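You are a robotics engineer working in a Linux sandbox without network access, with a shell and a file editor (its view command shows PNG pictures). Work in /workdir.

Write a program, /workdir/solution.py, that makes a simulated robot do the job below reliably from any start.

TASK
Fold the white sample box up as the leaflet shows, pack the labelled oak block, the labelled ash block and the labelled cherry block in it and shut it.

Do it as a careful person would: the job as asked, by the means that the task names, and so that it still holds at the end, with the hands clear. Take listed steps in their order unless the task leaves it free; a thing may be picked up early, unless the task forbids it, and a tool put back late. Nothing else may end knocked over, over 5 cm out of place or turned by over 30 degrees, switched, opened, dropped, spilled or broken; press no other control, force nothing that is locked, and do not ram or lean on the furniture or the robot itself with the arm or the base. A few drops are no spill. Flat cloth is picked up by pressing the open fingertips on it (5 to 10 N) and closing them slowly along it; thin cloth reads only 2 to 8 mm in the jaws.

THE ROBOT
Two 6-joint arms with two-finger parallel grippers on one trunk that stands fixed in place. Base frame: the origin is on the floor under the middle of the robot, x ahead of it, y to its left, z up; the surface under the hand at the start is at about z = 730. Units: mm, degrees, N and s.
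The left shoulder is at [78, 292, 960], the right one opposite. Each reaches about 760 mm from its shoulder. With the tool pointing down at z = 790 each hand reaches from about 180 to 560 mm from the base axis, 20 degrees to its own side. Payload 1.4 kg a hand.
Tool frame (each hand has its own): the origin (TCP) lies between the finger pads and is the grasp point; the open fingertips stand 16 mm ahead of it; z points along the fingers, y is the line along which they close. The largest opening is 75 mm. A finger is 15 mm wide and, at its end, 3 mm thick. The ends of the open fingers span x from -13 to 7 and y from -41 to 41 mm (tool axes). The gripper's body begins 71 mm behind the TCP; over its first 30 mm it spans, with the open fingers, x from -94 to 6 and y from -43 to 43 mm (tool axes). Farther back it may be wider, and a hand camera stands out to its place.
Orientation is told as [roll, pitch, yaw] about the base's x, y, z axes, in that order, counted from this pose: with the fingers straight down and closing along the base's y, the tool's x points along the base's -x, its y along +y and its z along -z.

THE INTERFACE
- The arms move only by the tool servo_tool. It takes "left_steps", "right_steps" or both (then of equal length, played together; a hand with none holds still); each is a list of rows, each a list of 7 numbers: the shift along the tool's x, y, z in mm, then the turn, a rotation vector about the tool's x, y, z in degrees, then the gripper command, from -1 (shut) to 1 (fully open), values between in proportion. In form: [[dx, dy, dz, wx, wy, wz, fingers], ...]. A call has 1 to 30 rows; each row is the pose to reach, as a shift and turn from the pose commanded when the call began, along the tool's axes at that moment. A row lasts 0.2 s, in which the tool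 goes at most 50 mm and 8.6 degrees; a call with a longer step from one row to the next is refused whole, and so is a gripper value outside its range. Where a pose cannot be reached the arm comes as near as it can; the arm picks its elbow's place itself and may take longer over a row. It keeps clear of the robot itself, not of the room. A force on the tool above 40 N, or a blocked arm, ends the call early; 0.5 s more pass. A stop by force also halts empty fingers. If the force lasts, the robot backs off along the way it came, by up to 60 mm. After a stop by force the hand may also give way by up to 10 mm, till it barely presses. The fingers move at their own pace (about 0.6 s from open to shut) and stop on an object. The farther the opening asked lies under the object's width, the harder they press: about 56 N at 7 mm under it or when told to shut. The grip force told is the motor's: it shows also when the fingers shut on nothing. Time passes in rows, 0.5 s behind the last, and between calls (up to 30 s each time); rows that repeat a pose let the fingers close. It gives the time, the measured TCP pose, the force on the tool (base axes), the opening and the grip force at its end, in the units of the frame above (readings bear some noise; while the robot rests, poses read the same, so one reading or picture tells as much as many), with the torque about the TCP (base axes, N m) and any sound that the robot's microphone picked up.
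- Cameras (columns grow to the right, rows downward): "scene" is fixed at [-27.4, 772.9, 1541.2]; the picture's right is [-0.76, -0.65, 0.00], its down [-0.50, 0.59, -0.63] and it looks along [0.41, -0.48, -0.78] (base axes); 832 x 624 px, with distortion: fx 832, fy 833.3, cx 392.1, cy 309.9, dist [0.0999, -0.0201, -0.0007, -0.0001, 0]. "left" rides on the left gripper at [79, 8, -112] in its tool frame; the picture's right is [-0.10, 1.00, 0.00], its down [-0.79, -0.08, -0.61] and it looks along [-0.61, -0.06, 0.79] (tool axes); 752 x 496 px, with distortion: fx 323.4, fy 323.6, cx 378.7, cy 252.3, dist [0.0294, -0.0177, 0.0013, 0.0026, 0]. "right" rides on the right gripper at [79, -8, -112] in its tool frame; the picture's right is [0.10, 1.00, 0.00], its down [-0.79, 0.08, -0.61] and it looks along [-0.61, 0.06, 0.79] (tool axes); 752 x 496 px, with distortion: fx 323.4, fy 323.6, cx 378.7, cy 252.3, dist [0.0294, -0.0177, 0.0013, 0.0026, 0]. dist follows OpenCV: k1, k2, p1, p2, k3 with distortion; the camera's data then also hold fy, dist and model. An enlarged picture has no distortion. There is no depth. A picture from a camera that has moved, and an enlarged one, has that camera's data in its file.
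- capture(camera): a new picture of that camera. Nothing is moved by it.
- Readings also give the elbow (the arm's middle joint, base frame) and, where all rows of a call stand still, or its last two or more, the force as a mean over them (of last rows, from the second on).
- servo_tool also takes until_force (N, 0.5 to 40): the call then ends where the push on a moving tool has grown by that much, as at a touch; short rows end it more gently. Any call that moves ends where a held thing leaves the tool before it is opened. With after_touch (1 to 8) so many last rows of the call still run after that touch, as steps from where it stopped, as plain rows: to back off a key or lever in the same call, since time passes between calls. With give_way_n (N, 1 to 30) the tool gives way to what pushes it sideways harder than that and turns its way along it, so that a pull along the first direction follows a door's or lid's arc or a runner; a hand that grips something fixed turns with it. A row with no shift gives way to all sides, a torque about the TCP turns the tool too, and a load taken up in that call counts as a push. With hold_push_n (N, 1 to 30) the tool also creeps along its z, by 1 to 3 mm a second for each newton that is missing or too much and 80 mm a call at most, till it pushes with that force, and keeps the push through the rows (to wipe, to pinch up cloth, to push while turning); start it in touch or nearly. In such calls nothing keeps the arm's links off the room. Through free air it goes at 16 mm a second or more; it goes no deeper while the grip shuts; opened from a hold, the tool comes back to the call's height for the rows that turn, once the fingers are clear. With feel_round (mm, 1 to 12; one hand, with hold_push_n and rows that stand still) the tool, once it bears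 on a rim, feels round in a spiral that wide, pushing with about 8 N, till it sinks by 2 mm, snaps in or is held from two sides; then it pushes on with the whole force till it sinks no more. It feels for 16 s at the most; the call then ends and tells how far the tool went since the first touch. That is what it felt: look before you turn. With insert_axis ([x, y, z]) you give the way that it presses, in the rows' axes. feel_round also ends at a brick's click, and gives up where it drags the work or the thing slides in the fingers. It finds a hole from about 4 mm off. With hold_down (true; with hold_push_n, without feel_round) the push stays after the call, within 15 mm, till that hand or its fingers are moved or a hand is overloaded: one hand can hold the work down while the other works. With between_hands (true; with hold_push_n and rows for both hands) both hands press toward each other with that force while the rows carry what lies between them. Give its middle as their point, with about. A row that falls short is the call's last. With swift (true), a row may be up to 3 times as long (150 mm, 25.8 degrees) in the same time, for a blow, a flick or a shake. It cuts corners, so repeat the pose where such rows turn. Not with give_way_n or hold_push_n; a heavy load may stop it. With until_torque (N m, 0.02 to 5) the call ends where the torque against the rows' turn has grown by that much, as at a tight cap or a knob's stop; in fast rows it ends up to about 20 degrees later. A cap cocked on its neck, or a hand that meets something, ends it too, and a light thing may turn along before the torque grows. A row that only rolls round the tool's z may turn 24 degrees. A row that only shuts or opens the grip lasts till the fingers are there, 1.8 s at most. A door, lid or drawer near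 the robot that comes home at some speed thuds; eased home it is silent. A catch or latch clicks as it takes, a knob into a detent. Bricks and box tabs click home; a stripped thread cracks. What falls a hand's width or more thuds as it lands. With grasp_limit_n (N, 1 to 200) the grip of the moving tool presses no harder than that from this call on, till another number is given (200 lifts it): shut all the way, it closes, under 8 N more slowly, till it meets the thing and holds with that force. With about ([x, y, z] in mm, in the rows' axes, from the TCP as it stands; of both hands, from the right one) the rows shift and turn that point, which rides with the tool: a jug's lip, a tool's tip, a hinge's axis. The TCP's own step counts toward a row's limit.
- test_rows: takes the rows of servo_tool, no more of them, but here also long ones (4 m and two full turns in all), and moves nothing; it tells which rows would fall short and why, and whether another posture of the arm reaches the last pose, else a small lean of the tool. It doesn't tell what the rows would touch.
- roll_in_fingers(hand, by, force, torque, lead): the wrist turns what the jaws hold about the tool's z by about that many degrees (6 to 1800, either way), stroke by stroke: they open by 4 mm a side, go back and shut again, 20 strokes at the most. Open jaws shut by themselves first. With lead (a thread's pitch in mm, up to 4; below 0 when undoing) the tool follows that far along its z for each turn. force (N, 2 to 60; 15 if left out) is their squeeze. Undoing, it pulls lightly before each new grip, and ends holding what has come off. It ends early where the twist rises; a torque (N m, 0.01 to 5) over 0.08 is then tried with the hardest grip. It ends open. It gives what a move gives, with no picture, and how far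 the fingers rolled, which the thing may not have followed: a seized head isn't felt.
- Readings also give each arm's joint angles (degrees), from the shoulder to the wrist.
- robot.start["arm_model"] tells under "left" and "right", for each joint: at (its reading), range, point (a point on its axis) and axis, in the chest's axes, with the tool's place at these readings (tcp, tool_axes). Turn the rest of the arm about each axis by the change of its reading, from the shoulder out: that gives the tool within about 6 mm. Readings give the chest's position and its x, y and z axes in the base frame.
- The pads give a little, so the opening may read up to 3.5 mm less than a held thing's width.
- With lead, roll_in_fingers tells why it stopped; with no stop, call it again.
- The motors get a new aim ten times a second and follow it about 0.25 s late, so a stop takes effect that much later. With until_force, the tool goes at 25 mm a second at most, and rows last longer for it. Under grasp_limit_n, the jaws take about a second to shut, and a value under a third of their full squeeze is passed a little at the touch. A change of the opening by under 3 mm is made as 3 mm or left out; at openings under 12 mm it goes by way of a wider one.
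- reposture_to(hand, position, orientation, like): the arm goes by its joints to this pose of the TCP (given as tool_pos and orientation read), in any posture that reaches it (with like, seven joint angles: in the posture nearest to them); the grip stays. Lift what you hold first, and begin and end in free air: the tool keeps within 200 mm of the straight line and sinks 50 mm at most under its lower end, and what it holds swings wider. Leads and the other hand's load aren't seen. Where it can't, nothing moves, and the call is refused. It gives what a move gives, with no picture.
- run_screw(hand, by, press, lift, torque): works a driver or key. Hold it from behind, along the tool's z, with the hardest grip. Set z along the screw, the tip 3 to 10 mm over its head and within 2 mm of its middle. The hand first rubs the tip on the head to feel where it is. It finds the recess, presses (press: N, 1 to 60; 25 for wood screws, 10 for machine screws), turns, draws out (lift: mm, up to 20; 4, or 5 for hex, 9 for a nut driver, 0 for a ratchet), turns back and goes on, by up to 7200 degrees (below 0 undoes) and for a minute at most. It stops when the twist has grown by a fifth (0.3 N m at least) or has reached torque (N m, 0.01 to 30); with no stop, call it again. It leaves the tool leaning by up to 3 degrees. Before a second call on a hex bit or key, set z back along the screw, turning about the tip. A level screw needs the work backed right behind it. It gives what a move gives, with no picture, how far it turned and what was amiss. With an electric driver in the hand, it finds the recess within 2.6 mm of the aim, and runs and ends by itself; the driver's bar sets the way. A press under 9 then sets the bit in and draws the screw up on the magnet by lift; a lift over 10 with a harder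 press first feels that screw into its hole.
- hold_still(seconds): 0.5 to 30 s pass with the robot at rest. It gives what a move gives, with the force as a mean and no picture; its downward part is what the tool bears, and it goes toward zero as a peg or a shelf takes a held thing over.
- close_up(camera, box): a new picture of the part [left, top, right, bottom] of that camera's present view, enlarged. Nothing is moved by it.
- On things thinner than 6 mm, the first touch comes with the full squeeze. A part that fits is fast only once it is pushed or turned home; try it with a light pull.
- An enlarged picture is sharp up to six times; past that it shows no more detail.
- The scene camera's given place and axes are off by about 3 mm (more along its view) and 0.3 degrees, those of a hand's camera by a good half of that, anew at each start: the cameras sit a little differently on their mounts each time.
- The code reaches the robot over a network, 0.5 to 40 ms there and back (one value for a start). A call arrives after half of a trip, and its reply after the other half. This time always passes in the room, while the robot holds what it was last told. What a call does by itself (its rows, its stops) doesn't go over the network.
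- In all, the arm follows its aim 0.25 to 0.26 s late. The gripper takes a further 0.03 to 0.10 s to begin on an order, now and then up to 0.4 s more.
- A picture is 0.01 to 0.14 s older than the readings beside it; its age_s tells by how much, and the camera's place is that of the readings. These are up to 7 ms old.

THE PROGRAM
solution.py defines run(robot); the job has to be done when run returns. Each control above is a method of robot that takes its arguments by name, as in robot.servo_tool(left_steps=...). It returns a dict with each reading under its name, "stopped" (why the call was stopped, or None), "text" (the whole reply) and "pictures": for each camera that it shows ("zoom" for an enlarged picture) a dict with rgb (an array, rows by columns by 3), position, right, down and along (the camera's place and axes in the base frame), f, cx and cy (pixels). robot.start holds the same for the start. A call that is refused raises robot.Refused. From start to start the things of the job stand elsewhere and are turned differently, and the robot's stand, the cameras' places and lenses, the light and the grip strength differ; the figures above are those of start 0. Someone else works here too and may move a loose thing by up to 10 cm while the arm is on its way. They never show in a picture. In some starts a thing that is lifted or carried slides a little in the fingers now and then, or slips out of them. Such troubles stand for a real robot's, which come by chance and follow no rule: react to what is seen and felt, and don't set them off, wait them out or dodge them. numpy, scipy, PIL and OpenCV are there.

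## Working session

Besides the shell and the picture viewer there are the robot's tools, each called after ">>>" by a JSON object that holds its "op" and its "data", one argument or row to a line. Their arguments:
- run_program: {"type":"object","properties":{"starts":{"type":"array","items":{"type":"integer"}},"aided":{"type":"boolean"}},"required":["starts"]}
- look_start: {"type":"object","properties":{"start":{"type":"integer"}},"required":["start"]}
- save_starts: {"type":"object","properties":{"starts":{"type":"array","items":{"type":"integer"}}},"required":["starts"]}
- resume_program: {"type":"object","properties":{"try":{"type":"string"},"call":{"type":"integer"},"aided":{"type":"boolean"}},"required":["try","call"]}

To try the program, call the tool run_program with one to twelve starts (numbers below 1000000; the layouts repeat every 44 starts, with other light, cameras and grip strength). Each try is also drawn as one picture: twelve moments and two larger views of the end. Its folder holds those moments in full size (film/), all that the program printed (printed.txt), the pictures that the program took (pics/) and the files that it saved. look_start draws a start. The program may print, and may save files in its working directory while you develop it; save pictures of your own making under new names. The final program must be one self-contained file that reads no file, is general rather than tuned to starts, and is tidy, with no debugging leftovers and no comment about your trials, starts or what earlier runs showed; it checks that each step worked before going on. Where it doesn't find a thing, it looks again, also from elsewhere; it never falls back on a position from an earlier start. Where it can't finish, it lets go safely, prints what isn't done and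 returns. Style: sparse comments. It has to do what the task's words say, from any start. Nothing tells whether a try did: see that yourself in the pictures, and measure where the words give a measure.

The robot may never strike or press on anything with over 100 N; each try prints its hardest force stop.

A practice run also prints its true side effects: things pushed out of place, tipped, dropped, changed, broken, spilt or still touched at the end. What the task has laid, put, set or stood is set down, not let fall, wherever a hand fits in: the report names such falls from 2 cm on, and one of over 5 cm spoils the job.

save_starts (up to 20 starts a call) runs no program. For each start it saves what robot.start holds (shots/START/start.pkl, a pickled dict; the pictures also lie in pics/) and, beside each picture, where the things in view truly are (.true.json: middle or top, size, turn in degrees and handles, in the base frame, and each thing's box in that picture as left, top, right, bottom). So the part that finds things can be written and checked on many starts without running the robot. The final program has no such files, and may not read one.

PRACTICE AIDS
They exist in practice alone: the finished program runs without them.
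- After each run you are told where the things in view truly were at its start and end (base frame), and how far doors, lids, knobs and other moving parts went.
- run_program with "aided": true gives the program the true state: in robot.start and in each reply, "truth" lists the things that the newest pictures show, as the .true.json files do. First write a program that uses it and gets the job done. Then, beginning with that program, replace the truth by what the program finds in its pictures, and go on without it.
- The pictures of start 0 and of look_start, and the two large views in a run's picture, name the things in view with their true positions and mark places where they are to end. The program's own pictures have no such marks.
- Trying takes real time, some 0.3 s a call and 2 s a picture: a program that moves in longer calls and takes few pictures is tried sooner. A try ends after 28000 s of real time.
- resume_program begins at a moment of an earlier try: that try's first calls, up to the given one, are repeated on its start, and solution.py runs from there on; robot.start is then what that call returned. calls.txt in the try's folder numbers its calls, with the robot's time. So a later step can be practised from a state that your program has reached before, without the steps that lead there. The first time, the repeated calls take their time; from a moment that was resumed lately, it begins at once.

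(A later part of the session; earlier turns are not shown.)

```bash
cd /workdir; cat src/model.py src/plan.py src/place.py
```

```text
# ---------------------------------------------------------------- the blank
# Box axes: u across the box, v from its front toward the lid, w up from the table.

CARD = 3.0


def mirrored(points):
    return points + [(-u, v) for u, v in points[::-1]]


def make_panels():
    """name: (parent, point on the crease, crease axis, outline, outline edges that are creases)"""
    panels = {
        'base': (None, None, None, mirrored([(96.5, -86.5), (96.5, 86.5)]), range(4)),
        'front': ('base', (0, -86.5), (-1, 0), mirrored([(97.5, -134.7), (97.5, -86.5)]), (1, 3)),
        'top': ('front', (0, -134.7), (-1, 0), mirrored([(93.2, -141.4), (93.2, -134.7)]), (1, 3)),
        'inner': ('top', (0, -141.4), (-1, 0),
                  mirrored([(35.0, -186.0), (37.0, -189.2), (68.2, -189.2), (70.2, -186.0), (90.3, -186.0),
                            (93.0, -141.4)]), (5,)),
        'back': ('base', (0, 86.5), (1, 0), mirrored([(96.2, 86.5), (96.2, 134.7)]), (1, 3)),
        'lid': ('back', (0, 134.7), (1, 0), mirrored([(92.2, 134.7), (92.2, 297.2)]), range(4)),
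        'tuck': ('lid', (0, 297.2), (1, 0), mirrored([(86.7, 297.2), (75.3, 336.3)]), (3,)),
    }
    for tag, s in (('+', 1), ('-', -1)):
        def half(points):
            return [(s * u, v) for u, v in points]
        panels['side' + tag] = ('base', (s * 96.5, 0), (0, -s),
                                half([(96.5, -83.2), (143.5, -83.2), (143.5, 83.2), (96.5, 83.2)]), (0, 2, 3))
        panels['front ear' + tag] = ('side' + tag, (0, -83.2), (-1, 0),
                                     half([(99.6, -83.2), (99.6, -142.2), (131.8, -142.2), (141.8, -122.0),
                                           (141.8, -83.2)]), (4,))
        panels['back ear' + tag] = ('side' + tag, (0, 83.2), (1, 0),
                                    half([(99.6, 83.2), (99.6, 138.3), (132.0, 138.3), (141.8, 118.3),
                                          (141.8, 83.2)]), (4,))
        panels['wing' + tag] = ('lid', (s * 92.2, 0), (0, -s),
                                half([(92.2, 140.7), (99.5, 142.0), (107.0, 147.3), (115.3, 156.5),
                                      (123.5, 169.3), (131.7, 185.3), (131.7, 274.5), (92.2, 290.2)]), (7,))
    return panels


PANELS = make_panels()
CREASES = [name for name in PANELS if name != 'base']
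SLOTS = [[(s * 34.4, -77.2), (s * 70.8, -77.2), (s * 70.8, -81.7), (s * 34.4, -81.7)] for s in (1, -1)]


def panel_frames(angles):
    """For each panel, the motion that takes its place in the flat blank to its folded place."""
    frames = {'base': np.eye(4)}
    for name in CREASES:
        parent, point, axis = PANELS[name][:3]
        p = np.array([*point, CARD / 2])
        R = rv(np.array([*axis, 0.0]) * angles.get(name, 0.0))
        frames[name] = frames[parent] @ T(R, p - R @ p)
    return frames


def edge_samples(spacing=5.0):
    """Points on the cut edges of the flat blank, their outward normals and their panels."""
    points, normals, owners = [], [], []
    outlines = [(name, p[3], p[4], 1) for name, p in PANELS.items()] + [('base', s, (1, 3), -1) for s in SLOTS]
    for name, outline, creases, sense in outlines:
        a = np.array(outline, float)
        b = np.roll(a, -1, 0)
        sense *= np.sign(np.sum(a[:, 0] * b[:, 1] - a[:, 1] * b[:, 0]))
        for i, (p, q) in enumerate(zip(a, b)):
            length = np.linalg.norm(q - p)
            if i in creases or length < 6:
                continue
            n = max(1, int(length / spacing))
            for t in (np.arange(n) + 1) / (n + 1):
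                points.append(p + t * (q - p))
                normals.append(sense * np.array([q[1] - p[1], p[0] - q[0]]) / length)
                owners.append(name)
    return np.array(points), np.array(normals), np.array(owners)


EDGE_POINTS, EDGE_NORMALS, EDGE_OWNERS = edge_samples()


def face_samples(spacing=12.0):
    samples = {}
    for name, panel in PANELS.items():
        outline = np.array(panel[3], np.float32)
        low, high = outline.min(0), outline.max(0)
        u, v = (np.linspace(a, b, int((b - a) / spacing) + 2) for a, b in zip(low, high))
        samples[name] = np.array([(x, y, CARD / 2) for x in u for y in v
                                  if cv2.pointPolygonTest(outline, (float(x), float(y)), True) > -2])
    return samples


FACE_POINTS = face_samples()


def card_points(angles, names=PANELS, above=8.0):
    """Points of the panels that stand up from the table, in box axes."""
    frames = panel_frames(angles)
    points = np.concatenate([apply(frames[name], FACE_POINTS[name]) for name in names])
    return np.r_[points[points[:, 2] > above], [(0, 0, -500)]]

# ---------------------------------------------------------------- keeping clear

# Balls in tool axes (x, y, z, radius); a finger's y counts outward from its pad.
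FINGER = np.array([(1.5, 1, 10, 6), (-3, 3, -3, 9), (-3, 4, -20, 11), (-22, 4, -14, 9), (-5, 9, -42, 14),
                   (-42, 7, -36, 13), (-30, 12, -56, 15), (-66, 10, -52, 13), (-89, 14, -64, 15), (-44, 12, -74, 15)])
HOUSING = np.array([(x, y, -75, 22) for x in (-10, -44, -78) for y in (-24, 24)]
                   + [(-44, 0, z, 33) for z in (-112, -145, -175)]
                   + [(5, 0, -122, 13), (32, 0, -122, 12), (58, 0, -122, 12), (87, 0, -123, 19)])
HAND = np.r_[FINGER, FINGER * vec(1, -1, 1, 1), HOUSING][:, :3]
SPREAD = np.outer(np.repeat([0.5, -0.5, 0], [len(FINGER), len(FINGER), len(HOUSING)]), [0, 1, 0])
RADII = np.r_[FINGER[:, 3], FINGER[:, 3], HOUSING[:, 3], 34, 36, 36, 44, 42, 42, 42, 42, 46, 42, 42]
TIPS = [0, 1, len(FINGER), len(FINGER) + 1]
PLATFORM = vec(-300, -440, 795), vec(175, 440, 868)


def balls(arm, poses, opening):
    """Centres of the balls that cover the arm, for each pose."""
    own = HAND + np.multiply.outer(opening, SPREAD)
    shoulder, elbow, knuckle, wrist, across = arm.kin.shape(poses)[2]
    links = ([wrist + 74 * across, (2 * wrist + knuckle) / 3 + 66 * across, (2 * wrist + knuckle) / 3 - 10 * across]
             + [knuckle + (elbow - knuckle) * k for k in np.linspace(0, 1, 6)]
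             + [elbow + (shoulder - elbow) * k for k in (0.25, 0.5)])
    return np.concatenate([own @ poses[:, :3, :3].transpose(0, 2, 1) + poses[:, None, :3, 3], np.stack(links, 1)], 1)


def outside(points, low, high):
    d = np.maximum(low - points, points - high)
    return np.linalg.norm(np.maximum(d, 0), axis=-1) + np.minimum(d.max(-1), 0)


def apart(centres, points, radii=0.0):
    """For each set of balls, its distance from the points."""
    return ((cdist(centres.reshape(-1, 3), points) - radii).min(1).reshape(len(centres), -1) - RADII).min(1)


def body_room(arm, centres):
    """How far the balls are from the robot's platform, and the hand from its own shoulder and upper arm."""
    hand, shoulder = centres[:, :len(HAND)], arm.kin.points[0] * (1, 1, 0)
    own = np.concatenate([centres[:, -2:], np.broadcast_to(shoulder + np.outer((890, 960), UP), (len(centres), 2, 3))], 1)
    near = np.linalg.norm(hand[:, :, None] - own[:, None], axis=-1) - RADII[:len(HAND), None] - (42, 42, 58, 70)
    return np.minimum((outside(centres, *PLATFORM) - RADII).min(1), near.min((1, 2)))


def room(cell, arm, poses, opening):
    """For each pose, how far the arm is from its limits and from the fixed things."""
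    centres = balls(arm, poses, opening)
    margins = [2 * arm.kin.inverse(poses)[1], body_room(arm, centres),
               np.delete(centres[..., 2] - RADII - TABLE, TIPS, 1).min(1) * 3]
    for frame, low, high in cell.obstacles.values():
        margins.append((outside(apply(inv(frame), centres), low, high) - RADII).min(1))
    return np.min(margins, 0)


def loaded(cell, arm, aims):
    """Room for the stacked aims and for the poses commanded to exert their forces, and how far those lead."""
    q = arm.kin.inverse(aims.pose)[0] - arm.offset
    led = arm.kin.pose(q + arm.kin.torques(q, aims.force, aims.at) / STIFFNESS)
    centres = balls(arm, led, aims.opening)
    margin = np.min([room(cell, arm, aims.pose, aims.opening), 4 * arm.kin.inverse(led)[1] + 4, body_room(arm, centres)], 0)
    return margin, centres, np.linalg.norm(led[:, :3, 3] - aims.pose[:, :3, 3], axis=1)


def backed(pose, distance):
    return pose @ T(p=-UP * distance)


def raised(pose, height):
    return T(p=UP * max(0.0, TABLE + height - apply(pose, TIP)[2])) @ pose


def way_room(cell, arm, stops):
    """The least room on a way that goes by the joints from stop to stop."""
    q = np.concatenate([np.linspace(a, b, int(np.abs(b - a).max() / 3) + 2)[1:] for a, b in zip(stops, stops[1:])])
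    poses, other = arm.kin.pose(q + arm.offset), cell.other(arm)
    centres = balls(arm, poses, arm.opening)
    return min(room(cell, arm, poses, arm.opening).min(), apart(centres, cell.card()).min(),
               apart(centres, balls(other, other.pose()[None], other.opening)[0], RADII).min() - 8)


def travel(cell, arm, pose):
    """Through the air to the pose, by the shortest way that is clear."""
    def joints(M):
        (q,), (slack,) = arm.kin.inverse(M[None])
        return q - arm.offset if slack > -1 else None
    if arm.adrift:
        arm.anchor()
    here, end = arm.goal(), joints(pose)
    if end is None:
        raise Trouble('a pose is out of reach')
    ways = [[arm.q, end]]
    for height in (90, 140, 200):
        for a, b in ((raised(here, height), raised(pose, height)),
                     (backed(here, height - 50), backed(pose, height - 50))):
            stops = [q for q in (joints(a), joints(b)) if q is not None]
            ways += [[arm.q, *stops, end]]
    plain, dice = ways[1:], np.random.default_rng(0)
    for i in range(150):
        way = plain[i % len(plain)]
        middle = (way[1] + way[-2] + arm.rest * i / 75) / (2 + i / 75) + dice.normal(0, 8 + i / 8, 6)
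        if np.all(np.abs(middle - arm.kin.limits.mean(1)) < np.ptp(arm.kin.limits, axis=1) / 2 - 4):
            ways.append([way[0], way[1], middle, way[-2], way[-1]])
    enough = min(16.0, way_room(cell, arm, [end, end]) - 2, way_room(cell, arm, [arm.q, arm.q]) - 2)
    margins = []
    for i, way in enumerate(ways):
        margins.append(way_room(cell, arm, way))
        if max(margins) >= enough - i / 25:
            break
    if max(margins) < min(enough - 5, 0):
        raise NoWay('there is no clear way for the %s arm' % arm.hand)
    arm.swing(*ways[int(np.argmax(margins))][1:])


def retreat(cell, arm, distance):
    """Draws the hand back and up, as far as the arm can and by the line that has most room."""
    here, other = arm.goal(), cell.other(arm)
    others, options = balls(other, other.goal()[None], other.opening)[0], []
    for upward in (0.5, 0.0, 1.0):
        way = unit(upward * UP - (1 - upward) * here[:3, 2]) * distance
        poses = np.array([T(p=way * share) @ here for share in np.linspace(0, 1, 9)])
        margin = np.minimum(room(cell, arm, poses, arm.opening), apart(balls(arm, poses, arm.opening), others, RADII) - 4)
        count = np.argmax(np.r_[margin < min(margin[0], 2) - 1, True])
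        options.append((count, poses[count - 1]))
    arm.move(Aim(max(options, key=lambda option: option[0])[1]), step=15)


def park(cell, arm):
    if np.abs(arm.q - arm.rest).max() > 3:
        travel(cell, arm, arm.kin.pose(arm.rest + arm.offset))


def bring(cell, arm, aim):
    """To the aim, with the other arm sent to rest if it is in the way."""
    arm.opening = aim.opening
    other = cell.other(arm)
    if apart(balls(arm, aim.pose[None], aim.opening), balls(other, other.pose()[None], other.opening)[0], RADII) < 20:
        park(cell, other)
    try:
        travel(cell, arm, aim.pose)
    except NoWay:
        park(cell, other)
        travel(cell, arm, aim.pose)

# ---------------------------------------------------------------- placing and holding the box

Choice = namedtuple('Choice', 'score work holds')
HOLD_WIDTH, LONGEST_LEAD = 30.0, 102.0


class Work:
    """One way for one hand to do a job on the box. Its aims are in box axes."""
    cost = 0.0

    def __init__(self, cell, arm):
        self.cell, self.arm, self.fix = cell, arm, np.eye(4)

    def strain(self, spots):
        """What it costs to have the box held at these spots."""
        return 0.0

    def go(self, *aims, **options):
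        self.arm.move(*[moved(self.cell.box @ self.fix, aim) for aim in aims], **options)

    def follow(self, *aims):
        self.arm.follow([moved(self.cell.box @ self.fix, aim) for aim in aims], step=8)

    def come(self, aim):
        bring(self.cell, self.arm, moved(self.cell.box, aim))

    def stand(self, aim, press, sideways=NONE):
        self.go(lifted(aim, 8), step=15, ease=True)
        self.arm.settle()
        self.go(lifted(aim, 0), *(pressing(aim, n) for n in (2, 4, 8) if n < press), pressing(aim, press, sideways), step=3)

    def touch(self, aim, press=7.0):
        """Stands on the aim and takes its height from what is felt."""
        self.stand(aim, press)
        error = self.where(aim.at)[2] - apply(pressing(aim, press).pose, aim.at)[2]
        self.fix = T(p=UP * np.clip(error, -5, 5)) @ self.fix
        print('   touch', round(error, 1))  #D

    def step_off(self, aim, height):
        self.go(pressing(aim, 3), lifted(aim, 4), lifted(aim, height), step=15)

    def where(self, at):
        return apply(inv(self.cell.box @ self.fix) @ self.arm.pose(), at)


def footholds(spots, opening, leans=(-15, 0, 15, 25, 35, 42)):
    return [Aim(placed((*spot, CARD), leaning(heading, lean), sole(lean)), NONE, sole(lean), opening)
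            for spot in spots for heading in range(-180, 180, 15) for lean in leans]


def capped(margin):
    return np.minimum(margin, 25) + 0.05 * margin


class Holds:
    """The aims at which the other hand may press on the box while the work is at these points of its outline."""

    def __init__(self, aims, press, during=slice(None), card=None):
        self.aims, self.press, self.during, self.card = aims, press, during, card
        self.stack = stacked([pressing(aim, 1.0) for aim in aims])
        self.spots = np.array([apply(aim.pose, aim.at) for aim in aims])

    def reachable(self, cell, box, arm):
        aims = moved(box, self.stack._replace(force=self.stack.force * self.press))
        near = np.flatnonzero(arm.kin.inverse(aims.pose)[1] > 0)
        aims = Aim(*(column[near] for column in aims))
        press = self.press * np.minimum(1, LONGEST_LEAD / loaded(cell, arm, aims)[2])
        margin, led, _ = loaded(cell, arm, aims._replace(force=aims.force * press[:, None] / self.press))
        cost = 5 * np.arccos(-aims.pose[:, 2, 2].clip(-1, 1)) + 0.5 * (self.press - press)
        good = np.flatnonzero(margin > 0)
        return near[good], margin[good], cost[good], press[good], balls(arm, aims.pose[good], aims.opening[good]), led[good]

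    def best(self, reachable, work, own, ahead, card, ceiling, floor):
        index, margin, cost, press, centres, led = reachable
        best, own, ahead = (floor, None), own[self.during], ahead[self.during]
        if not len(index):
            return best
        points, radii = own.reshape(-1, 3), np.tile(RADII, len(own))
        margin = np.minimum(margin, apart(centres, points, radii) - 8)
        cost = cost + (work.strain(self.spots[index]) if self.card is None else 0)
        for i in np.argsort(cost - capped(margin))[:60]:
            if min(ceiling, capped(margin[i]) - cost[i]) <= best[0]:
                break
            m = min(margin[i], 2 * apart(centres[i:i + 1], card)[0],
                    apart(np.array([led[i], centres[i]]), np.r_[points, ahead.reshape(-1, 3)], np.tile(radii, 2)).min() - 4)
            if min(ceiling, capped(m) - cost[i]) > best[0]:
                best = min(ceiling, capped(m) - cost[i]), self.aims[index[i]]._replace(force=-UP * press[i])
        return best


def standing_on(spots, press):
    return Holds(footholds(spots, HOLD_WIDTH), press)


class Job:
    """The ways of doing one job, and what the other hand has to do meanwhile."""

    def __init__(self, cell, works, moving=(), sweep=(), *holds):
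        self.cell, self.works, self.holds = cell, works, holds
        self.outlines = {arm: stacked([aim for work in works if work.arm is arm for aim in work.outline()])
                         for arm in {work.arm for work in works}}
        self.still = card_points(cell.angles, [name for name in PANELS if name not in moving])
        self.swept = np.concatenate([self.still] + [card_points({**cell.angles, **angles}, moving) for angles in sweep])

    def rate_works(self, box):
        rated = []
        for arm, outline in self.outlines.items():
            works = [work for work in self.works if work.arm is arm]
            aims = moved(box, outline)
            margin, led, _ = loaded(self.cell, arm, aims)
            centres = balls(arm, aims.pose, aims.opening)
            margin = margin.reshape(len(works), -1).min(1)
            for work, m, own, ahead in zip(works, margin, np.split(centres, len(works)), np.split(led, len(works))):
                if m > 0:
                    m = min(m, 3 * apart(own, apply(box, self.still)).min() + 10)
                rated.append((capped(m) - work.cost, work, own, ahead))
        return sorted(rated, key=lambda item: -item[0])

    def rate(self, box, enough=-99.0):
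        best, reachable = Choice(enough, None, ()), {}
        for score, work, own, ahead in self.rate_works(box)[:16 * max(1, len(self.holds)) ** 2]:
            if score <= best.score:
                break
            other, chosen = self.cell.other(work.arm), []
            for holds in self.holds:
                if (holds, other) not in reachable:
                    reachable[holds, other] = holds.reachable(self.cell, box, other)
                card = apply(box, self.swept if holds.card is None else holds.card)
                score, hold = holds.best(reachable[holds, other], work, own, ahead, card, score, best.score)
                if hold is None:
                    break
                chosen.append(hold)
            else:
                best = Choice(score, work, chosen)
        return best


def fits(cell, box, points):
    """By how much the box at that place clears the leaflet and the board, and stays on the table."""
    points = apply(box, points)
    margins = [outside(apply(inv(frame), points), low, high).min() for frame, low, high in cell.obstacles.values()]
    return min(margins + [apply(box, (0, 50, 0))[0] - cell.table_edge - 50])


def better_place(cell, job, least):
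    """The nearest place for the box where the job has room to spare."""
    points = card_points(cell.angles, above=-9)[:-1:3]
    here = vec(*cell.box[:2, 3], yaw_of(cell.box))
    yaws = range(-36, 37, 9) if standing(cell) else here[2:]
    grid = np.array([(x, y, yaw) for x in range(330, 520, 15) for y in range(0, 300, 25) for yaw in yaws], float)
    grid = grid[np.argsort(np.linalg.norm((grid - here) * (1, 0.6, 2.2), axis=1))]
    best, tried = (least, None), []
    for place in grid:
        box = flat_pose(*place)
        margin = fits(cell, box, points)
        if margin < 12 or any(np.abs((place - p) / (16, 26, 10)).max() < 1 and s < -25 for p, s in tried):
            continue
        if min(fits(cell, blend(cell.box, box, share), points) for share in (0.33, 0.67)) < min(6, fits(cell, cell.box, points) - 3):
            continue
        score = job.rate(box).score
        tried.append((place, score))
        score = min(score, 1.3 * margin)
        if score > best[0]:
            best = (score, box)
        if best[1] is not None and best[0] > 21 - len(tried) / 12 or len(tried) > 200:
            break
    print('   searched', len(tried), round(best[0]), best[1] is not None and (best[1][:2, 3], round(yaw_of(best[1]))))  #D
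    return best[1]


def standing(cell):
    return [name for name in ('side+', 'side-') if cell.angles[name] > 50]


def best_handle(cell, handles, goal, ignored=()):
    """Of the aims at which a hand could move the box, the one with most room all the way."""
    stack = stacked(handles)
    card = apply(cell.box, card_points(cell.angles, [name for name in PANELS if name not in ignored]))
    cost, options = 20 - 20 * np.abs(stack.pose[:, 2, 2]), []
    for arm in cell.arms.values():
        margin = np.min([loaded(cell, arm, moved(blend(cell.box, goal, share), stack))[0] for share in (0, 0.5, 1)], 0)
        best = np.argsort(cost - capped(margin))[:40]
        clear = apart(balls(arm, cell.box @ stack.pose[best], stack.opening[best]), card)
        options += zip(capped(np.minimum(margin[best], 2 * clear)) - cost[best], [arm] * 40, best)
    score, arm, index = max(options, key=lambda option: option[0])
    return score, Work(cell, arm), handles[index]


def wall_handles(cell, name):
    side = np.sign(PANELS[name][1][0])
    return [Aim(placed((side * 96.5, v, 34), leaning(heading, lean), NONE), NONE, NONE, 44.0)
            for v in (-40, -20, 0, 20, 40) for heading in (90, -90) for lean in (-15, 0, 15, 30)]


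def carry(cell, goal, sides=None):
    """Takes the box by a standing side and slides it to the goal, or as far toward it as a hand can."""
    for share in (1.0, 0.6, 0.3):
        end = blend(cell.box, goal, share)
        score, hand, grasp = max((best_handle(cell, wall_handles(cell, name), end, [name]) for name in sides or standing(cell)),
                                 key=lambda option: option[0])
        if score > 2:
            break
    else:
        return slide(cell, goal)
    park(cell, cell.other(hand.arm))
    hand.come(lifted(grasp, 45))
    hand.go(lifted(grasp, 25), grasp, step=15, ease=True)
    hand.arm.grip(1.0, grasp_limit_n=20)
    print('   carry', hand.arm.hand, hand.arm.read('opening'), hand.arm.read('grasp_force'))  #D
    cell.box = end
    hand.go(grasp._replace(opening=1.0), step=15, turn=4, ease=True)
    hand.arm.settle()
    u = apply(grasp.pose, NONE)[0]
    upright = moved(about(vec(u, 0, 0), (0, -6 * np.sign(u), 0)), grasp)
    hand.go(upright._replace(opening=1.0), hold=1)
    hand.go(upright, hold=1)
    hand.go(lifted(grasp, 70), step=15)
    return hand.arm


def slide(cell, goal, press=8.0):
    """Shifts the box under two fingertips, which can't turn it."""
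    way = goal[:3, 3] - cell.box[:3, 3]
    end = T(p=1.15 * way) @ cell.box
    holds = footholds([(0, 0), (0, 40), (0, -30)], 70, (0, 15, 25, 35))
    score, hand, hold = best_handle(cell, holds, end)
    if score < -3:
        raise Trouble('the box is out of reach')
    park(cell, cell.other(hand.arm))
    hand.come(lifted(hold, 30))
    hand.stand(hold, press)
    cell.box = end
    hand.go(pressing(hold, press, 0.35 * press * way / max(np.linalg.norm(way), 6) @ end[:3, :3]), step=12, hold=1)
    hand.step_off(hold, 60)
    cell.box = T(p=-0.15 * way) @ end
    return hand.arm


def arrange(cell, job, least=8.0):
    """How to do the job; the box is slid elsewhere first if the arms have too little room."""
    for _ in range(4):
        choice = job.rate(cell.box)
        if choice.score >= least:
            break
        goal = better_place(cell, job, choice.score + 3)
        if goal is None:
            break
        cell.check((carry if standing(cell) else slide)(cell, goal))
    else:
        choice = job.rate(cell.box)
    if choice.score < -4:
        raise Trouble('the arms have no room at the box')
    tell(cell, choice)  #D
    return choice
```

```bash
cd /workdir; cat src/fold.py src/dbg.py; cat tools/mk.sh
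```

```text
# ---------------------------------------------------------------- folding

class Flap(Work):
    """Jaws across a crease whose flap lies on the table, the outer pad on the flap."""

    def __init__(self, cell, arm, crease, out, length, shift, flip, lean, tilt=0):
        super().__init__(cell, arm)
        self.tilt = tilt
        self.out, self.length, self.lean, self.radius = vec(*out, 0), length, lean, length - 16
        self.axis = np.cross(UP, self.out)
        self.crease = vec(*crease, 0) + shift * self.axis
        self.R = leaning(np.degrees(np.arctan2(out[1], out[0])) + 90 * flip, lean)
        self.outer = np.sign(self.out @ self.R[:, 1])
        self.cost = abs(lean) / 3 + abs(shift) / 25

    def aim(self, reach, height, tilt, width, push=0.0, lift=0.0, finger=1):
        """The outer (or inner) fingertip `reach` beyond the crease, the tool leaning outward by `tilt`."""
        at = sole(self.lean) + vec(0, finger * self.outer * width / 2, 0)
        pose = placed(self.crease + self.out * reach + UP * height, rv(self.axis * tilt) @ self.R, at)
        return Aim(pose, UP * lift - self.out * push, at, width)

    def tip(self, finger=1):
        p = self.where(sole(self.lean) + vec(0, finger * self.outer * self.arm.read('opening') / 2, 0)) - self.crease
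        return p @ self.out, p[2]


class Pinch(Flap):
    """Squeezes the flap's edge against the inner finger's foothold and tips it up, so that it stays ajar."""
    PRESS, SQUEEZE, WIDTH, WIDEST, ANGLE = 19.0, 13.0, 66.0, 75.0, 25.0

    def straddle(self, inset, tilt, width, press=0.0, share=1.0, opening=None):
        """The inner finger stands `inset` behind the crease and bears that share of the press."""
        aim = self.aim(-inset, CARD, -tilt, width, finger=-1)
        at = aim.at * (1, 2 * share - 1, 1)
        return pressing(aim._replace(at=at, opening=width if opening is None else opening), press)

    def outline(self):
        inset, wide = self.WIDTH - self.length, self.WIDTH + 8
        return [lifted(self.straddle(inset, 0, wide), 30), self.straddle(inset, -3, wide, self.PRESS),
                self.straddle(inset, 18, self.WIDTH, self.PRESS)]

    def run(self, share):
        L, press, inset, wide = self.length, self.PRESS, self.WIDTH - self.length, self.WIDTH + 8
        self.come(self.outline()[0])
        self.touch(self.straddle(inset, -np.degrees(CARD / wide), wide, share=0.5), 12)
        level = np.degrees((self.tip()[1] - self.tip(-1)[1] + CARD) / wide)

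        def flat(width, press, opening=None):
            return self.straddle(inset, level - np.degrees(CARD / width), width, press, share, opening)
        print('   level', round(level, 1), np.round(self.tip(), 1), np.round(self.tip(-1), 1))  #D
        self.go(flat(wide, press))
        self.go(flat(self.WIDTH, press, 0), hold=6, grasp_limit_n=self.SQUEEZE)
        print('   shut', self.arm.read('opening'), self.arm.read('grasp_force'), np.round(self.tip(), 1), np.round(self.tip(-1), 1))  #D
        if self.arm.read('opening') > self.WIDEST:
            inset -= self.arm.read('opening') - self.WIDEST + 2
            self.go(flat(self.WIDEST - 2, 7, self.WIDEST - 3), hold=4)
            self.go(flat(self.WIDEST - 2, press, self.WIDEST - 3))
            print('   slid', self.arm.read('opening'), self.arm.read('grasp_force'), np.round(self.tip(), 1), np.round(self.tip(-1), 1))  #D
        held, tilt, inset = self.arm.read('opening'), level, -self.tip(-1)[0]
        if held > L - 4:
            aims, back = [], max(held - L, 0)
            for rise in np.linspace(0, self.ANGLE * L / (L + back), 10):
                width = back * cos(rise) + np.sqrt(min(L, held) ** 2 - (back * sin(rise)) ** 2)
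                tilt = level + rise - np.degrees(CARD / held)
                aims.append(self.straddle(inset, tilt, width, press, min(1, share + rise / 20), 0))
            self.go(*aims, hold=8)
            print('   top', self.arm.read('opening'), self.arm.read('grasp_force'), np.round(self.tip(), 1)); look(self.cell, self.arm.hand, fix=False)  #D
        self.go(self.straddle(inset + 1, tilt, wide, 6), lifted(self.straddle(inset + 1, tilt, wide), 6),
                lifted(self.straddle(inset - 4, 0, wide), 30))


class FrontPinch(Pinch):
    """The inner finger has to stand on the narrow wall top, or two creases share the bend and both spring back."""
    WIDTH, WIDEST, ANGLE = 54.0, 49.0, 28.0


class Hook(Flap):
    """Hooks a flap that stands ajar and bends it far enough for it to spring back upright."""

    def behind(self, angle, moment=0.0):
        r = self.radius
        return self.aim(r * cos(angle) + 1.5 * sin(angle), 1.5 + r * sin(angle) - 1.5 * cos(angle), 5, 30,
                        moment / r * sin(angle), moment / r * cos(angle))

    def strain(self, spots):
        return (22 - self.tilt) / 4 + np.abs((spots - self.crease) @ self.axis) / 25

    def edge(self, angle, below, push=0.0, gap=0.0):
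        L = self.length
        return self.aim(L * cos(angle) + below * sin(self.tilt) + gap, L * sin(angle) - below, self.tilt, 60, push)

    def outline(self):
        return [lifted(self.edge(0, 0, gap=9), 55), self.edge(0, 0, gap=9), self.behind(90, 200), self.behind(140, 300)]

    def run(self, ajar, over, moment, dwell):
        L, push = self.length, 9 - self.tilt / 9

        def bending(angle):
            return self.behind(angle, moment * np.clip((angle - ajar) / (ajar + 15), 0, 1))
        if ajar < 40:
            below = min(L * sin(ajar), 8)
            press = 3.0 * (below < 8)
            (self.touch if press else self.stand)(self.edge(ajar, below, gap=9), 2 * press)
            self.go(pressing(self.edge(ajar, below, 0), press, -2 * self.out), step=4)
            angles = ajar + np.linspace(0, 1, 8) ** 1.5 * (55 - ajar)
            aims = [self.edge(a, below + 0.1 * (a - ajar), min(push, 1.2 * moment / L / sin(a))) for a in angles]
            aims[0] = aims[0]._replace(force=aims[0].force - press * UP)
        else:
            self.stand(self.edge(ajar, 18, gap=12), 0)
            aims = [self.edge(ajar, 18)]
        self.go(*aims, *map(bending, np.linspace(max(70, ajar + 10), over - 15, 6)), self.behind(over, 1.3 * moment))
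        look(self.cell, self.arm.hand, fix=False)  #D
        self.cell.robot.hold_still(seconds=dwell)
        print('   over', np.round(self.tip(), 1), pushes(self.cell, self.arm, self.behind(over).at)); look(self.cell, self.arm.hand, fix=False)  #D
        self.go(*[self.behind(a, m) for a, m in zip(np.linspace(over, 80, 5)[1:], moment * vec(0.5, 0.2, 0, 0))],
                self.aim(22, self.radius, 5, 30), self.aim(22, 75, 5, 30), step=15)


def chain(front, top, inner, back=0.0):
    """Reach and height of the front wall's top and of a point `back` from the inner wall's edge, and that wall's slope."""
    slopes = np.cumsum((front, top, inner))
    points = np.cumsum(vec(48.2, 6.7, 44.6 - back)[:, None] * np.c_[cos(slopes), sin(slopes)], 0) + (0, 1.5)
    return points[0], points[2] + 1.5 * vec(sin(slopes[2]), -cos(slopes[2])), slopes[2]


class Raise(Flap):
    """Hooks the front wall up by its far edge, grasps it as deep as the wall top and creases that."""

    def riding(self, front, top, inner, push=0.0, gap=0.0):
        _, edge, slope = chain(front, top, inner)
        tip = edge - np.interp(slope, (10, 70), (5, 9)) * vec(sin(self.tilt), cos(self.tilt))
        lift = np.clip(min(200, 12 * slope) - push * edge[1], 0, 200) / edge[0] * (push > 0)
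        return self.aim(tip[0] + gap, max(tip[1], 0), self.tilt, 30, push, lift)

    def grasped(self, front, top, opening=0.0, depth=52.0):
        _, tip, slope = chain(front, top, 0, depth)
        return self.aim(*tip, 90 - slope, max(opening, 3))._replace(opening=opening)

    def strain(self, spots):
        return np.abs((spots - self.crease) @ self.axis) / 25

    def outline(self):
        start = self.riding(0, 0, 0, gap=9)
        return [lifted(start, 40), start, self.riding(22, 14, 26, 4), self.grasped(44, 18, 14), self.grasped(15, 78)]

    def run(self):
        rest = vec(*(max(0, self.cell.angles[name]) for name in family('front')))
        start = self.riding(*rest, gap=9)
        press = 3.0 * (apply(start.pose, start.at)[2] < 2)
        (self.touch if press else self.stand)(start, 2 * press)
        self.go(pressing(self.riding(*rest), press, -2 * self.out), pressing(self.riding(*rest), press, -5.5 * self.out), step=4)
        print('   edge', np.round(self.tip(), 1))  #D
        way = (((0, 3, 8), 6), ((1, 6, 11), 6), ((5, 9, 16), 5.5), ((12, 12, 21), 4.5), ((22, 14, 25), 3.7), ((34, 14, 25), 3.2))
        self.go(*[self.riding(*np.maximum(rest, state), push) for state, push in way], step=8)
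        print('   up', np.round(self.tip(), 1)); look(self.cell, self.arm.hand, fix=False)  #D
        self.go(self.grasped(42, 26, 16, 25)._replace(force=-3 * self.out), self.grasped(44, 18, 14, 54)._replace(force=-3 * self.out),
                step=8, ease=True)
        self.arm.grip(0.0, hold=3, grasp_limit_n=50)
        print('   grasp', np.round(self.tip(), 1), self.arm.read('opening'), self.arm.read('grasp_force')); look(self.cell, self.arm.hand, fix=False)  #D
        if self.arm.read('opening') > 1.2:
            self.go(*[self.grasped(*state) for state in np.linspace((38, 26), (15, 78), 6)], hold=8)
            print('   bent', np.round(self.tip(), 1), self.arm.read('opening'), self.arm.read('grasp_force')); look(self.cell, self.arm.hand, fix=False)  #D
            self.go(self.grasped(18, 58), self.grasped(20, 42))
        loose = self.grasped(20, 42)._replace(opening=30.0)
        self.go(loose, loose, loose._replace(pose=backed(loose.pose, 70)))


class Roll(Flap):
    """The inner fingertip stands the front up and takes the inner wall over and down; then the jaws squeeze it home."""
    MOMENT = 220.0

    def behind(self, front, bend, off=0.0, load=1.0):
        top = min(0.7 * bend, 90)
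        end, edge, slope = chain(front, top, bend - top)
        slope = max(slope, 95)
        bite = np.interp(slope, (100, 140, 180), (22, 14, 11))
        tip = edge - bite * vec(cos(slope), sin(slope)) + (2 * max(sin(slope), 0), 0) + off * vec(sin(slope), -cos(slope))
        if front < 90:
            push, lift = load * self.MOMENT * tip[::-1] / (tip @ tip)
        else:
            push, lift = np.linalg.solve(vec(tip, tip - end)[:, ::-1], self.MOMENT * vec(1.2, np.interp(bend, (55, 80), (0.6, 1))))
        width = max(14, end[0] - tip[0] + np.interp(slope, (110, 150), (0, 16)))
        return self.aim(*tip, np.interp(slope, (130, 200), (self.tilt, 0)), width, push, lift, finger=-1)

    def strain(self, spots):
        return np.abs((spots - self.crease) @ self.axis) / 12

    def rest(self):
        return self.cell.angles['front'], self.cell.angles['top'] + self.cell.angles['inner']

    def squeeze(self, width, press=0.0, opening=None, tilt=0.0):
        return pressing(self.aim(1.5, 14, tilt, width), press)._replace(opening=width if opening is None else opening)

    def seat(self):
        """Under a light grip the pads slide down and drag the tabs into their slots."""
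        self.cell.heard = ''
        self.go(self.squeeze(10, 0, 0), hold=6, grasp_limit_n=9)
        for press in (14, 19, 24):
            self.go(self.squeeze(10, press, 0), hold=5, step=2)
            print('   down', np.round(self.tip(-1), 1), self.arm.read('opening'), self.arm.read('grasp_force'))  #D
            if 'click' in self.cell.heard:
                break
        self.go(self.squeeze(10, 0, 0))

    def outline(self):
        start = self.behind(*self.rest(), 14, 0)
        return [lifted(start, 50), start, self.behind(70, 60), self.behind(90, 100), self.squeeze(40, 6)]

    def run(self):
        front, bend = self.rest()
        self.go(self.behind(front, bend, 14, 0), step=15, ease=True)
        self.arm.settle()
        self.go(self.behind(front, bend, 0, 0), step=8)
        way = [*np.linspace((front + 8, bend + 14), (88, bend + 22), 6), *[(90, a) for a in range(66, 140, 12) if a > bend + 26]]
        self.follow(*[self.behind(*state) for state in way])
        show(self.cell, self.arm, 'rolled', self.behind(90, 138).at); look(self.cell, self.arm.hand, fix=False)  #D
        self.go(self.aim(-28, 22, 0, 34, 0, -8, finger=-1), self.squeeze(24, 6), self.squeeze(18, 2), step=4, grasp_limit_n=200)
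        for tilt in (0, 0, 3, -3, 3, 0):
            self.go(self.squeeze(10, -2, 0, tilt), hold=6)
            print('   hard', np.round(self.tip(-1), 1), self.arm.read('opening'), self.arm.read('grasp_force'))  #D
            if self.arm.read('opening') < 11:
                self.seat()
                break
        self.go(self.squeeze(10, 0, 30), hold=2)
        retreat(self.cell, self.arm, 80)


class Ear(Work):
    """Grasps an ear from above and turns it round the end of its side wall."""

    def __init__(self, cell, arm, name, flip, lean):
        super().__init__(cell, arm)
        self.name, self.cost = name, abs(lean) / 3
        self.signs = np.sign(PANELS[name][3][0] + (0,))
        self.R = leaning(90 * flip, lean)

    def aim(self, angle, opening):
        grasp = placed(self.signs * (96.5, 83.2 + 34, 0) + 25 * UP, self.R)
        turn = about(self.signs * (96.5, 83.2, 0), UP * angle * self.signs[0] * self.signs[1])
        return Aim(turn @ grasp, NONE, TIP, opening)

    def strain(self, spots):
        return 400 / np.linalg.norm(spots - self.signs * (96.5, 83.2, 0), axis=1)

    def outline(self):
        start = self.cell.angles[self.name]
        return [lifted(self.aim(start, 40), 45), self.aim(start, 40)] + [self.aim(a, 3) for a in (50, 100, 145)]

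    def run(self, over):
        start = self.cell.angles[self.name]
        self.go(lifted(self.aim(start, 40), 32), ease=True)
        self.arm.settle()
        self.go(self.aim(start, 40), step=12, ease=True)
        self.arm.grip(1.0, grasp_limit_n=35)
        print('   grasp', self.arm.read('opening'), self.arm.read('grasp_force'))  #D
        self.go(*[self.aim(a, 1.0) for a in np.linspace(start, over, 12)[1:]], hold=10, turn=8)
        show(self.cell, self.arm, 'ear'); look(self.cell, self.arm.hand, fix=False)  #D
        self.go(*[self.aim(a, 1.0) for a in np.linspace(over, 88, 5)[1:]], turn=8)
        self.go(self.aim(88, 24), self.aim(88, 24), lifted(self.aim(88, 24), 50), step=15)


BASE_SPOTS = [(u, v) for u in (-25, 0, 25) for v in (-45, 0, 45)]
LID_SPOTS = [(u, v) for u in (-35, 0, 35) for v in (160, 200)]
# name: the crease's middle, the way out, the flap's width, the room along it, the crease's moment (N mm), footholds
FLAPS = {'side+': ((96.5, 0), (1, 0), 47.0, 60, 190, BASE_SPOTS),
         'side-': ((-96.5, 0), (-1, 0), 47.0, 60, 190, BASE_SPOTS),
         'wing+': ((92.2, 230), (1, 0), 39.5, 30, 170, LID_SPOTS),
         'wing-': ((-92.2, 230), (-1, 0), 39.5, 30, 170, LID_SPOTS),
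         'tuck': ((0, 297.2), (0, 1), 39.1, 50, 200, LID_SPOTS)}


def family(name):
    return [name] + [kin for child in CREASES if PANELS[child][0] == name for kin in family(child)]


def with_hold(cell, work, hold, action):
    """Runs the action while the other hand holds the box down."""
    holder = Work(cell, cell.other(work.arm))
    work.come(work.outline()[0])
    holder.arm.opening = hold.opening
    travel(cell, holder.arm, cell.box @ lifted(hold, 25).pose)
    holder.stand(hold, -hold.force[2])
    work.arm.brace = holder.arm, moved(cell.box, pressing(hold, -hold.force[2]))
    try:
        action()
    finally:
        work.arm.brace = None
    holder.step_off(hold, 30)


def fold_flap(cell, name, over, dwell, done=78):
    crease, out, length, span, moment, spots = FLAPS[name]

    def ways(kind, leans, tilts=(0,)):
        return [kind(cell, arm, crease, out, length, shift, flip, lean, tilt) for arm in cell.arms.values()
                for shift in np.linspace(-span, span, 5) for flip in (1, -1) for lean in leans for tilt in tilts]
    hooking = Job(cell, ways(Hook, (0, -10, 10), (8, 22)), family(name), [{name: a} for a in (60, 100, 150)],
                  standing_on(spots, 18.0))
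    for _ in range(3):
        if cell.angles[name] > done:
            return
        if cell.angles[name] < 3.5:
            pinching = Job(cell, ways(Pinch, (0,)), family(name))
            pinch = arrange(cell, Both(pinching, hooking)).work
            pinch.run(0.85)
            cell.check(pinch.arm)
        if cell.angles[name] >= 3.5:
            choice = arrange(cell, hooking, 3.0)
            with_hold(cell, choice.work, *choice.holds, lambda: choice.work.run(cell.angles[name], over, moment, dwell))
            cell.check(choice.work.arm)


class Both:
    """A job that is to be done where the next one has room too."""

    def __init__(self, first, second):
        self.first, self.second = first, second

    def rate(self, box):
        choice = self.first.rate(box)
        return choice if choice.score < -10 else choice._replace(score=min(choice.score, self.second.rate(box).score))


def fold_ear(cell, name, over=145):
    works = [Ear(cell, arm, name, flip, lean) for arm in cell.arms.values() for flip in (1, -1) for lean in (0, -12, 12, 24)]
    job = Job(cell, works, [name, PANELS[name][0]], [{name: a} for a in (0, 60, 100, 150)],
              standing_on(BASE_SPOTS + [(-60, -165), (0, -165), (60, -165), (-40, 170), (40, 170)], 12.0))
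    choice = arrange(cell, job)
    with_hold(cell, choice.work, *choice.holds, lambda: choice.work.run(over))
    cell.check(choice.work.arm)


def front_ways(cell, kind, leans, tilts, crease=-86.5, length=99.5, shifts=(-15, 0, 15)):
    return [kind(cell, arm, (0, crease), (0, -1), length, shift, flip, lean, tilt) for arm in cell.arms.values()
            for shift in shifts for flip in (1, -1) for lean in leans for tilt in tilts]


def raise_front(cell):
    spots, moving = [(u, v) for u in (-25, 0, 25) for v in (25, 50, 65)], family('front')
    for _ in range(4):
        if cell.angles['top'] + cell.angles['inner'] > 22:
            return
        raising = Job(cell, front_ways(cell, Raise, (0, -10, 10), (14,)), moving, [{'front': 35, 'top': 16, 'inner': 30}],
                      standing_on(spots, 14.0))
        if cell.angles['top'] + cell.angles['inner'] < 3.5:
            pinching = Job(cell, front_ways(cell, FrontPinch, (0,), (0,), -141.4, 44.6), moving)
            pinch = arrange(cell, Both(pinching, raising)).work
            pinch.run(0.85)
            cell.check(pinch.arm)
        if cell.angles['top'] + cell.angles['inner'] >= 3.5:
            choice = arrange(cell, raising, 3.0)
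            with_hold(cell, choice.work, *choice.holds, choice.work.run)
            cell.check(choice.work.arm)


def roll_front(cell):
    spots = [(u, v) for u in (-25, 0, 25) for v in (25, 50, 65)]
    job = Job(cell, front_ways(cell, Roll, (0, -10, 10), (0, 8)), family('front') + ['front ear+', 'front ear-'],
              [{'front': 85, 'top': 30, 'inner': 60}], standing_on(spots, 18.0))
    choice = arrange(cell, job, 3.0)
    with_hold(cell, choice.work, *choice.holds, choice.work.run)
    cell.check(choice.work.arm)


def square_sides(cell):
    for name in ('side+', 'side-'):
        if cell.angles[name] < 79:
            cell.check(carry(cell, cell.box, [name]))

# ---------------------------------------------------------------- dev harness
import pickle, glob, os
np.set_printoptions(suppress=True,linewidth=170,precision=1)
OFF={'left':np.array([0.36,-0.28,0.77,-1.22,0.29,0.64]),'right':np.array([-1.17,1.29,-0.38,1.31,-1.01,2.7])}
NAMES={'front wall':'front','wall top':'top','inner wall':'inner','back wall':'back','lid':'lid','lid flap':'tuck'}
for w,t in(('left','-'),('right','+')): NAMES.update({w+' side':'side'+t,w+' front ear':'front ear'+t,w+' back ear':'back ear'+t,w+' lid wing':'wing'+t})
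class Spy:
    def __init__(s,robot):
        s.r=robot; s.start=robot.start; s.Refused=robot.Refused; s.log=[]; s.truth={}; s.cell=None; s.note(s.start)
    def note(s,r):
        for t in r.get('truth') or []: s.truth[t['name'].replace('white sample box ','')]=t
    def __getattr__(s,name):
        def call(**kw):
            r=getattr(s.r,name)(**kw); s.note(r)
            d={k:v for k,v in r.items() if k not in('pictures','text')}; d['kind']=name+' '+kw.get('camera','')
            d['arms']={h:{k:np.copy(v) for k,v in vars(a).items() if k in('offset','bias','lag','opening','sent','q','side','torque','force','adrift')} for h,a in s.cell.arms.items()}
            d['box']=s.cell.box.copy(); d['angles']=dict(s.cell.angles); s.log.append(d)
            extra=[k for k in r if not k.startswith(('left_','right_','chest','time','text','pictures','stopped','truth','stops','left joints','right joints','taken'))]
            if r.get('stopped') or extra: print('  !!',len(s.log),r.get('stopped'),{k:r[k] for k in extra})
            return r
        return call
class Cell:
    def __init__(s,robot,resume=None):
        s.robot=robot; s.heard=''; robot.cell=s; s.reply=robot.start; s.box=flat_pose(336.2,246,-6.5); s.angles={n:0. for n in CREASES}; s.table_edge=150; s.obstacles={'leaflet':(flat_pose(555,285,-4)@T(rv([0,38,0])),vec(0,-200,-20),vec(200,200,330)),'board':(flat_pose(441,-117,71),vec(-70,-125,-9),vec(70,125,30))}
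        if resume:
            L=pickle.load(open(f'/workdir/runs/{resume[0]}/log.pkl','rb')); k=resume[1]-1
            robot.start=pickle.load(open('/workdir/shots/0/start.pkl','rb')); robot.log=L[:k+1]
            s.reply=[d for d in robot.log if 'left_joint angles' in d][-1]
        s.arms={h:Arm(s,h) for h in('left','right')}
        for h,a in s.arms.items(): a.offset=OFF[h].copy()
        if resume:
            d=L[min(k+1,len(L)-1)]; s.box=d['box']; s.angles=dict(d['angles'])
            for h,a in s.arms.items():
                for n,v in L[k]['arms'][h].items(): setattr(a,n,v if v.ndim else v.item())
    def other(s,a): return s.arms['left' if a.hand=='right' else 'right']
    def card(s): return apply(s.box,card_points(s.angles))
    def spy(s,a,extra,at):
        s.n=getattr(s,'n',0)+1
        if s.n%3==0: show(s,a,'follow %s'%(extra@s.box[:3,:3]),at); look(s,a.hand,fix=False)
    def check(s,a): look(s,a.hand)
def look(c,cam='left',tag='',fix=True):
    if cam=='scene': c.robot.capture(camera='scene')
    elif isinstance(cam,str): c.robot.capture(camera=cam)
    else:
        P,half=cam; k=c.robot.start['pictures']['scene']; d=apply(c.box,P)-k['position']; z=d@k['along']
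        x=k['f']*(d@k['right'])/z+k['cx']; y=k['f']*(d@k['down'])/z+k['cy']; h=k['f']*half/z
        c.robot.close_up(camera='scene',box=[int(max(0,x-h*4/3)),int(max(0,y-h)),int(min(832,x+h*4/3)),int(min(624,y+h))])
    now={t['name'].replace('white sample box ',''):t for t in c.robot.log[-1].get('truth') or []}; b=now.get('white sample box')
    short=lambda n:n.replace('right ','+').replace('left ','-').replace(' wall','').replace('lid wing','wing').replace('front ear','fe').replace('back ear','be')
    seen=c.__dict__.setdefault('told',{}); new={n:round(t['now']) for n,t in sorted(now.items()) if 'now' in t and abs(t['now']-seen.get(n,0))>1.4}; seen.update(new)
    bb=b and (*map(int,b['centre']),int(b['yaw']),b['tilt']); print(len(c.robot.log),tag,' '.join(f"{short(n)}={v}" for n,v in new.items()),bb if bb and bb!=seen.get(0) else ''); seen[0]=bb or seen.get(0)
    c.angles.update({short(n) if 0 else NAMES[n]:t['now'] for n,t in now.items() if n in NAMES})
    if b and fix: c.box=flat_pose(*b['centre'][:2],b['yaw'])
def show(c,a,tag='',at=TIP):
    I=inv(c.box); p=apply(I@a.pose(),at); g=apply(I@a.goal(),at)
    print(len(c.robot.log),tag,a.hand[0],'at',p,'err',p-g,'F',-I[:3,:3]@a.read('force'),'g',a.read('opening'),a.read('grasp_force'))
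def tell(c,ch):
    w=ch.work; print('score',round(ch.score),type(w).__name__,w.arm.hand,getattr(w,'crease',''),getattr(w,'tilt',''),getattr(w,'R',np.eye(3))[:,0].round(1),getattr(w,'lean',''),*[x for h in ch.holds for x in ('hold',apply(h.pose,h.at),h.pose[:3,2],h.force[2].round())])
def pushes(c,a,at=TIP):
    q=a.joints(); d=a.kin.inverse(a.sent[None])[0][0]-q-a.bias; J=np.array([a.kin.torques(q,e,at) for e in np.eye(3)]).T
    return c.box[:3,:3].T@np.linalg.lstsq(J/(STIFFNESS*FRICTION)[:,None],d/FRICTION,rcond=None)[0]
RESUME=None
def run(robot):
    spy=Spy(robot)
    c=Cell(spy,RESUME)
    try: main(c)
    except Trouble as e: print('TROUBLE',e); look(c,'scene')
    finally: pickle.dump(spy.log,open('log.pkl','wb'))
#!/bin/bash
cat src/core.py src/model.py src/plan.py src/place.py src/fold.py src/lid.py src/dbg.py "$@" > solution.py; python3 -m py_compile solution.py
```

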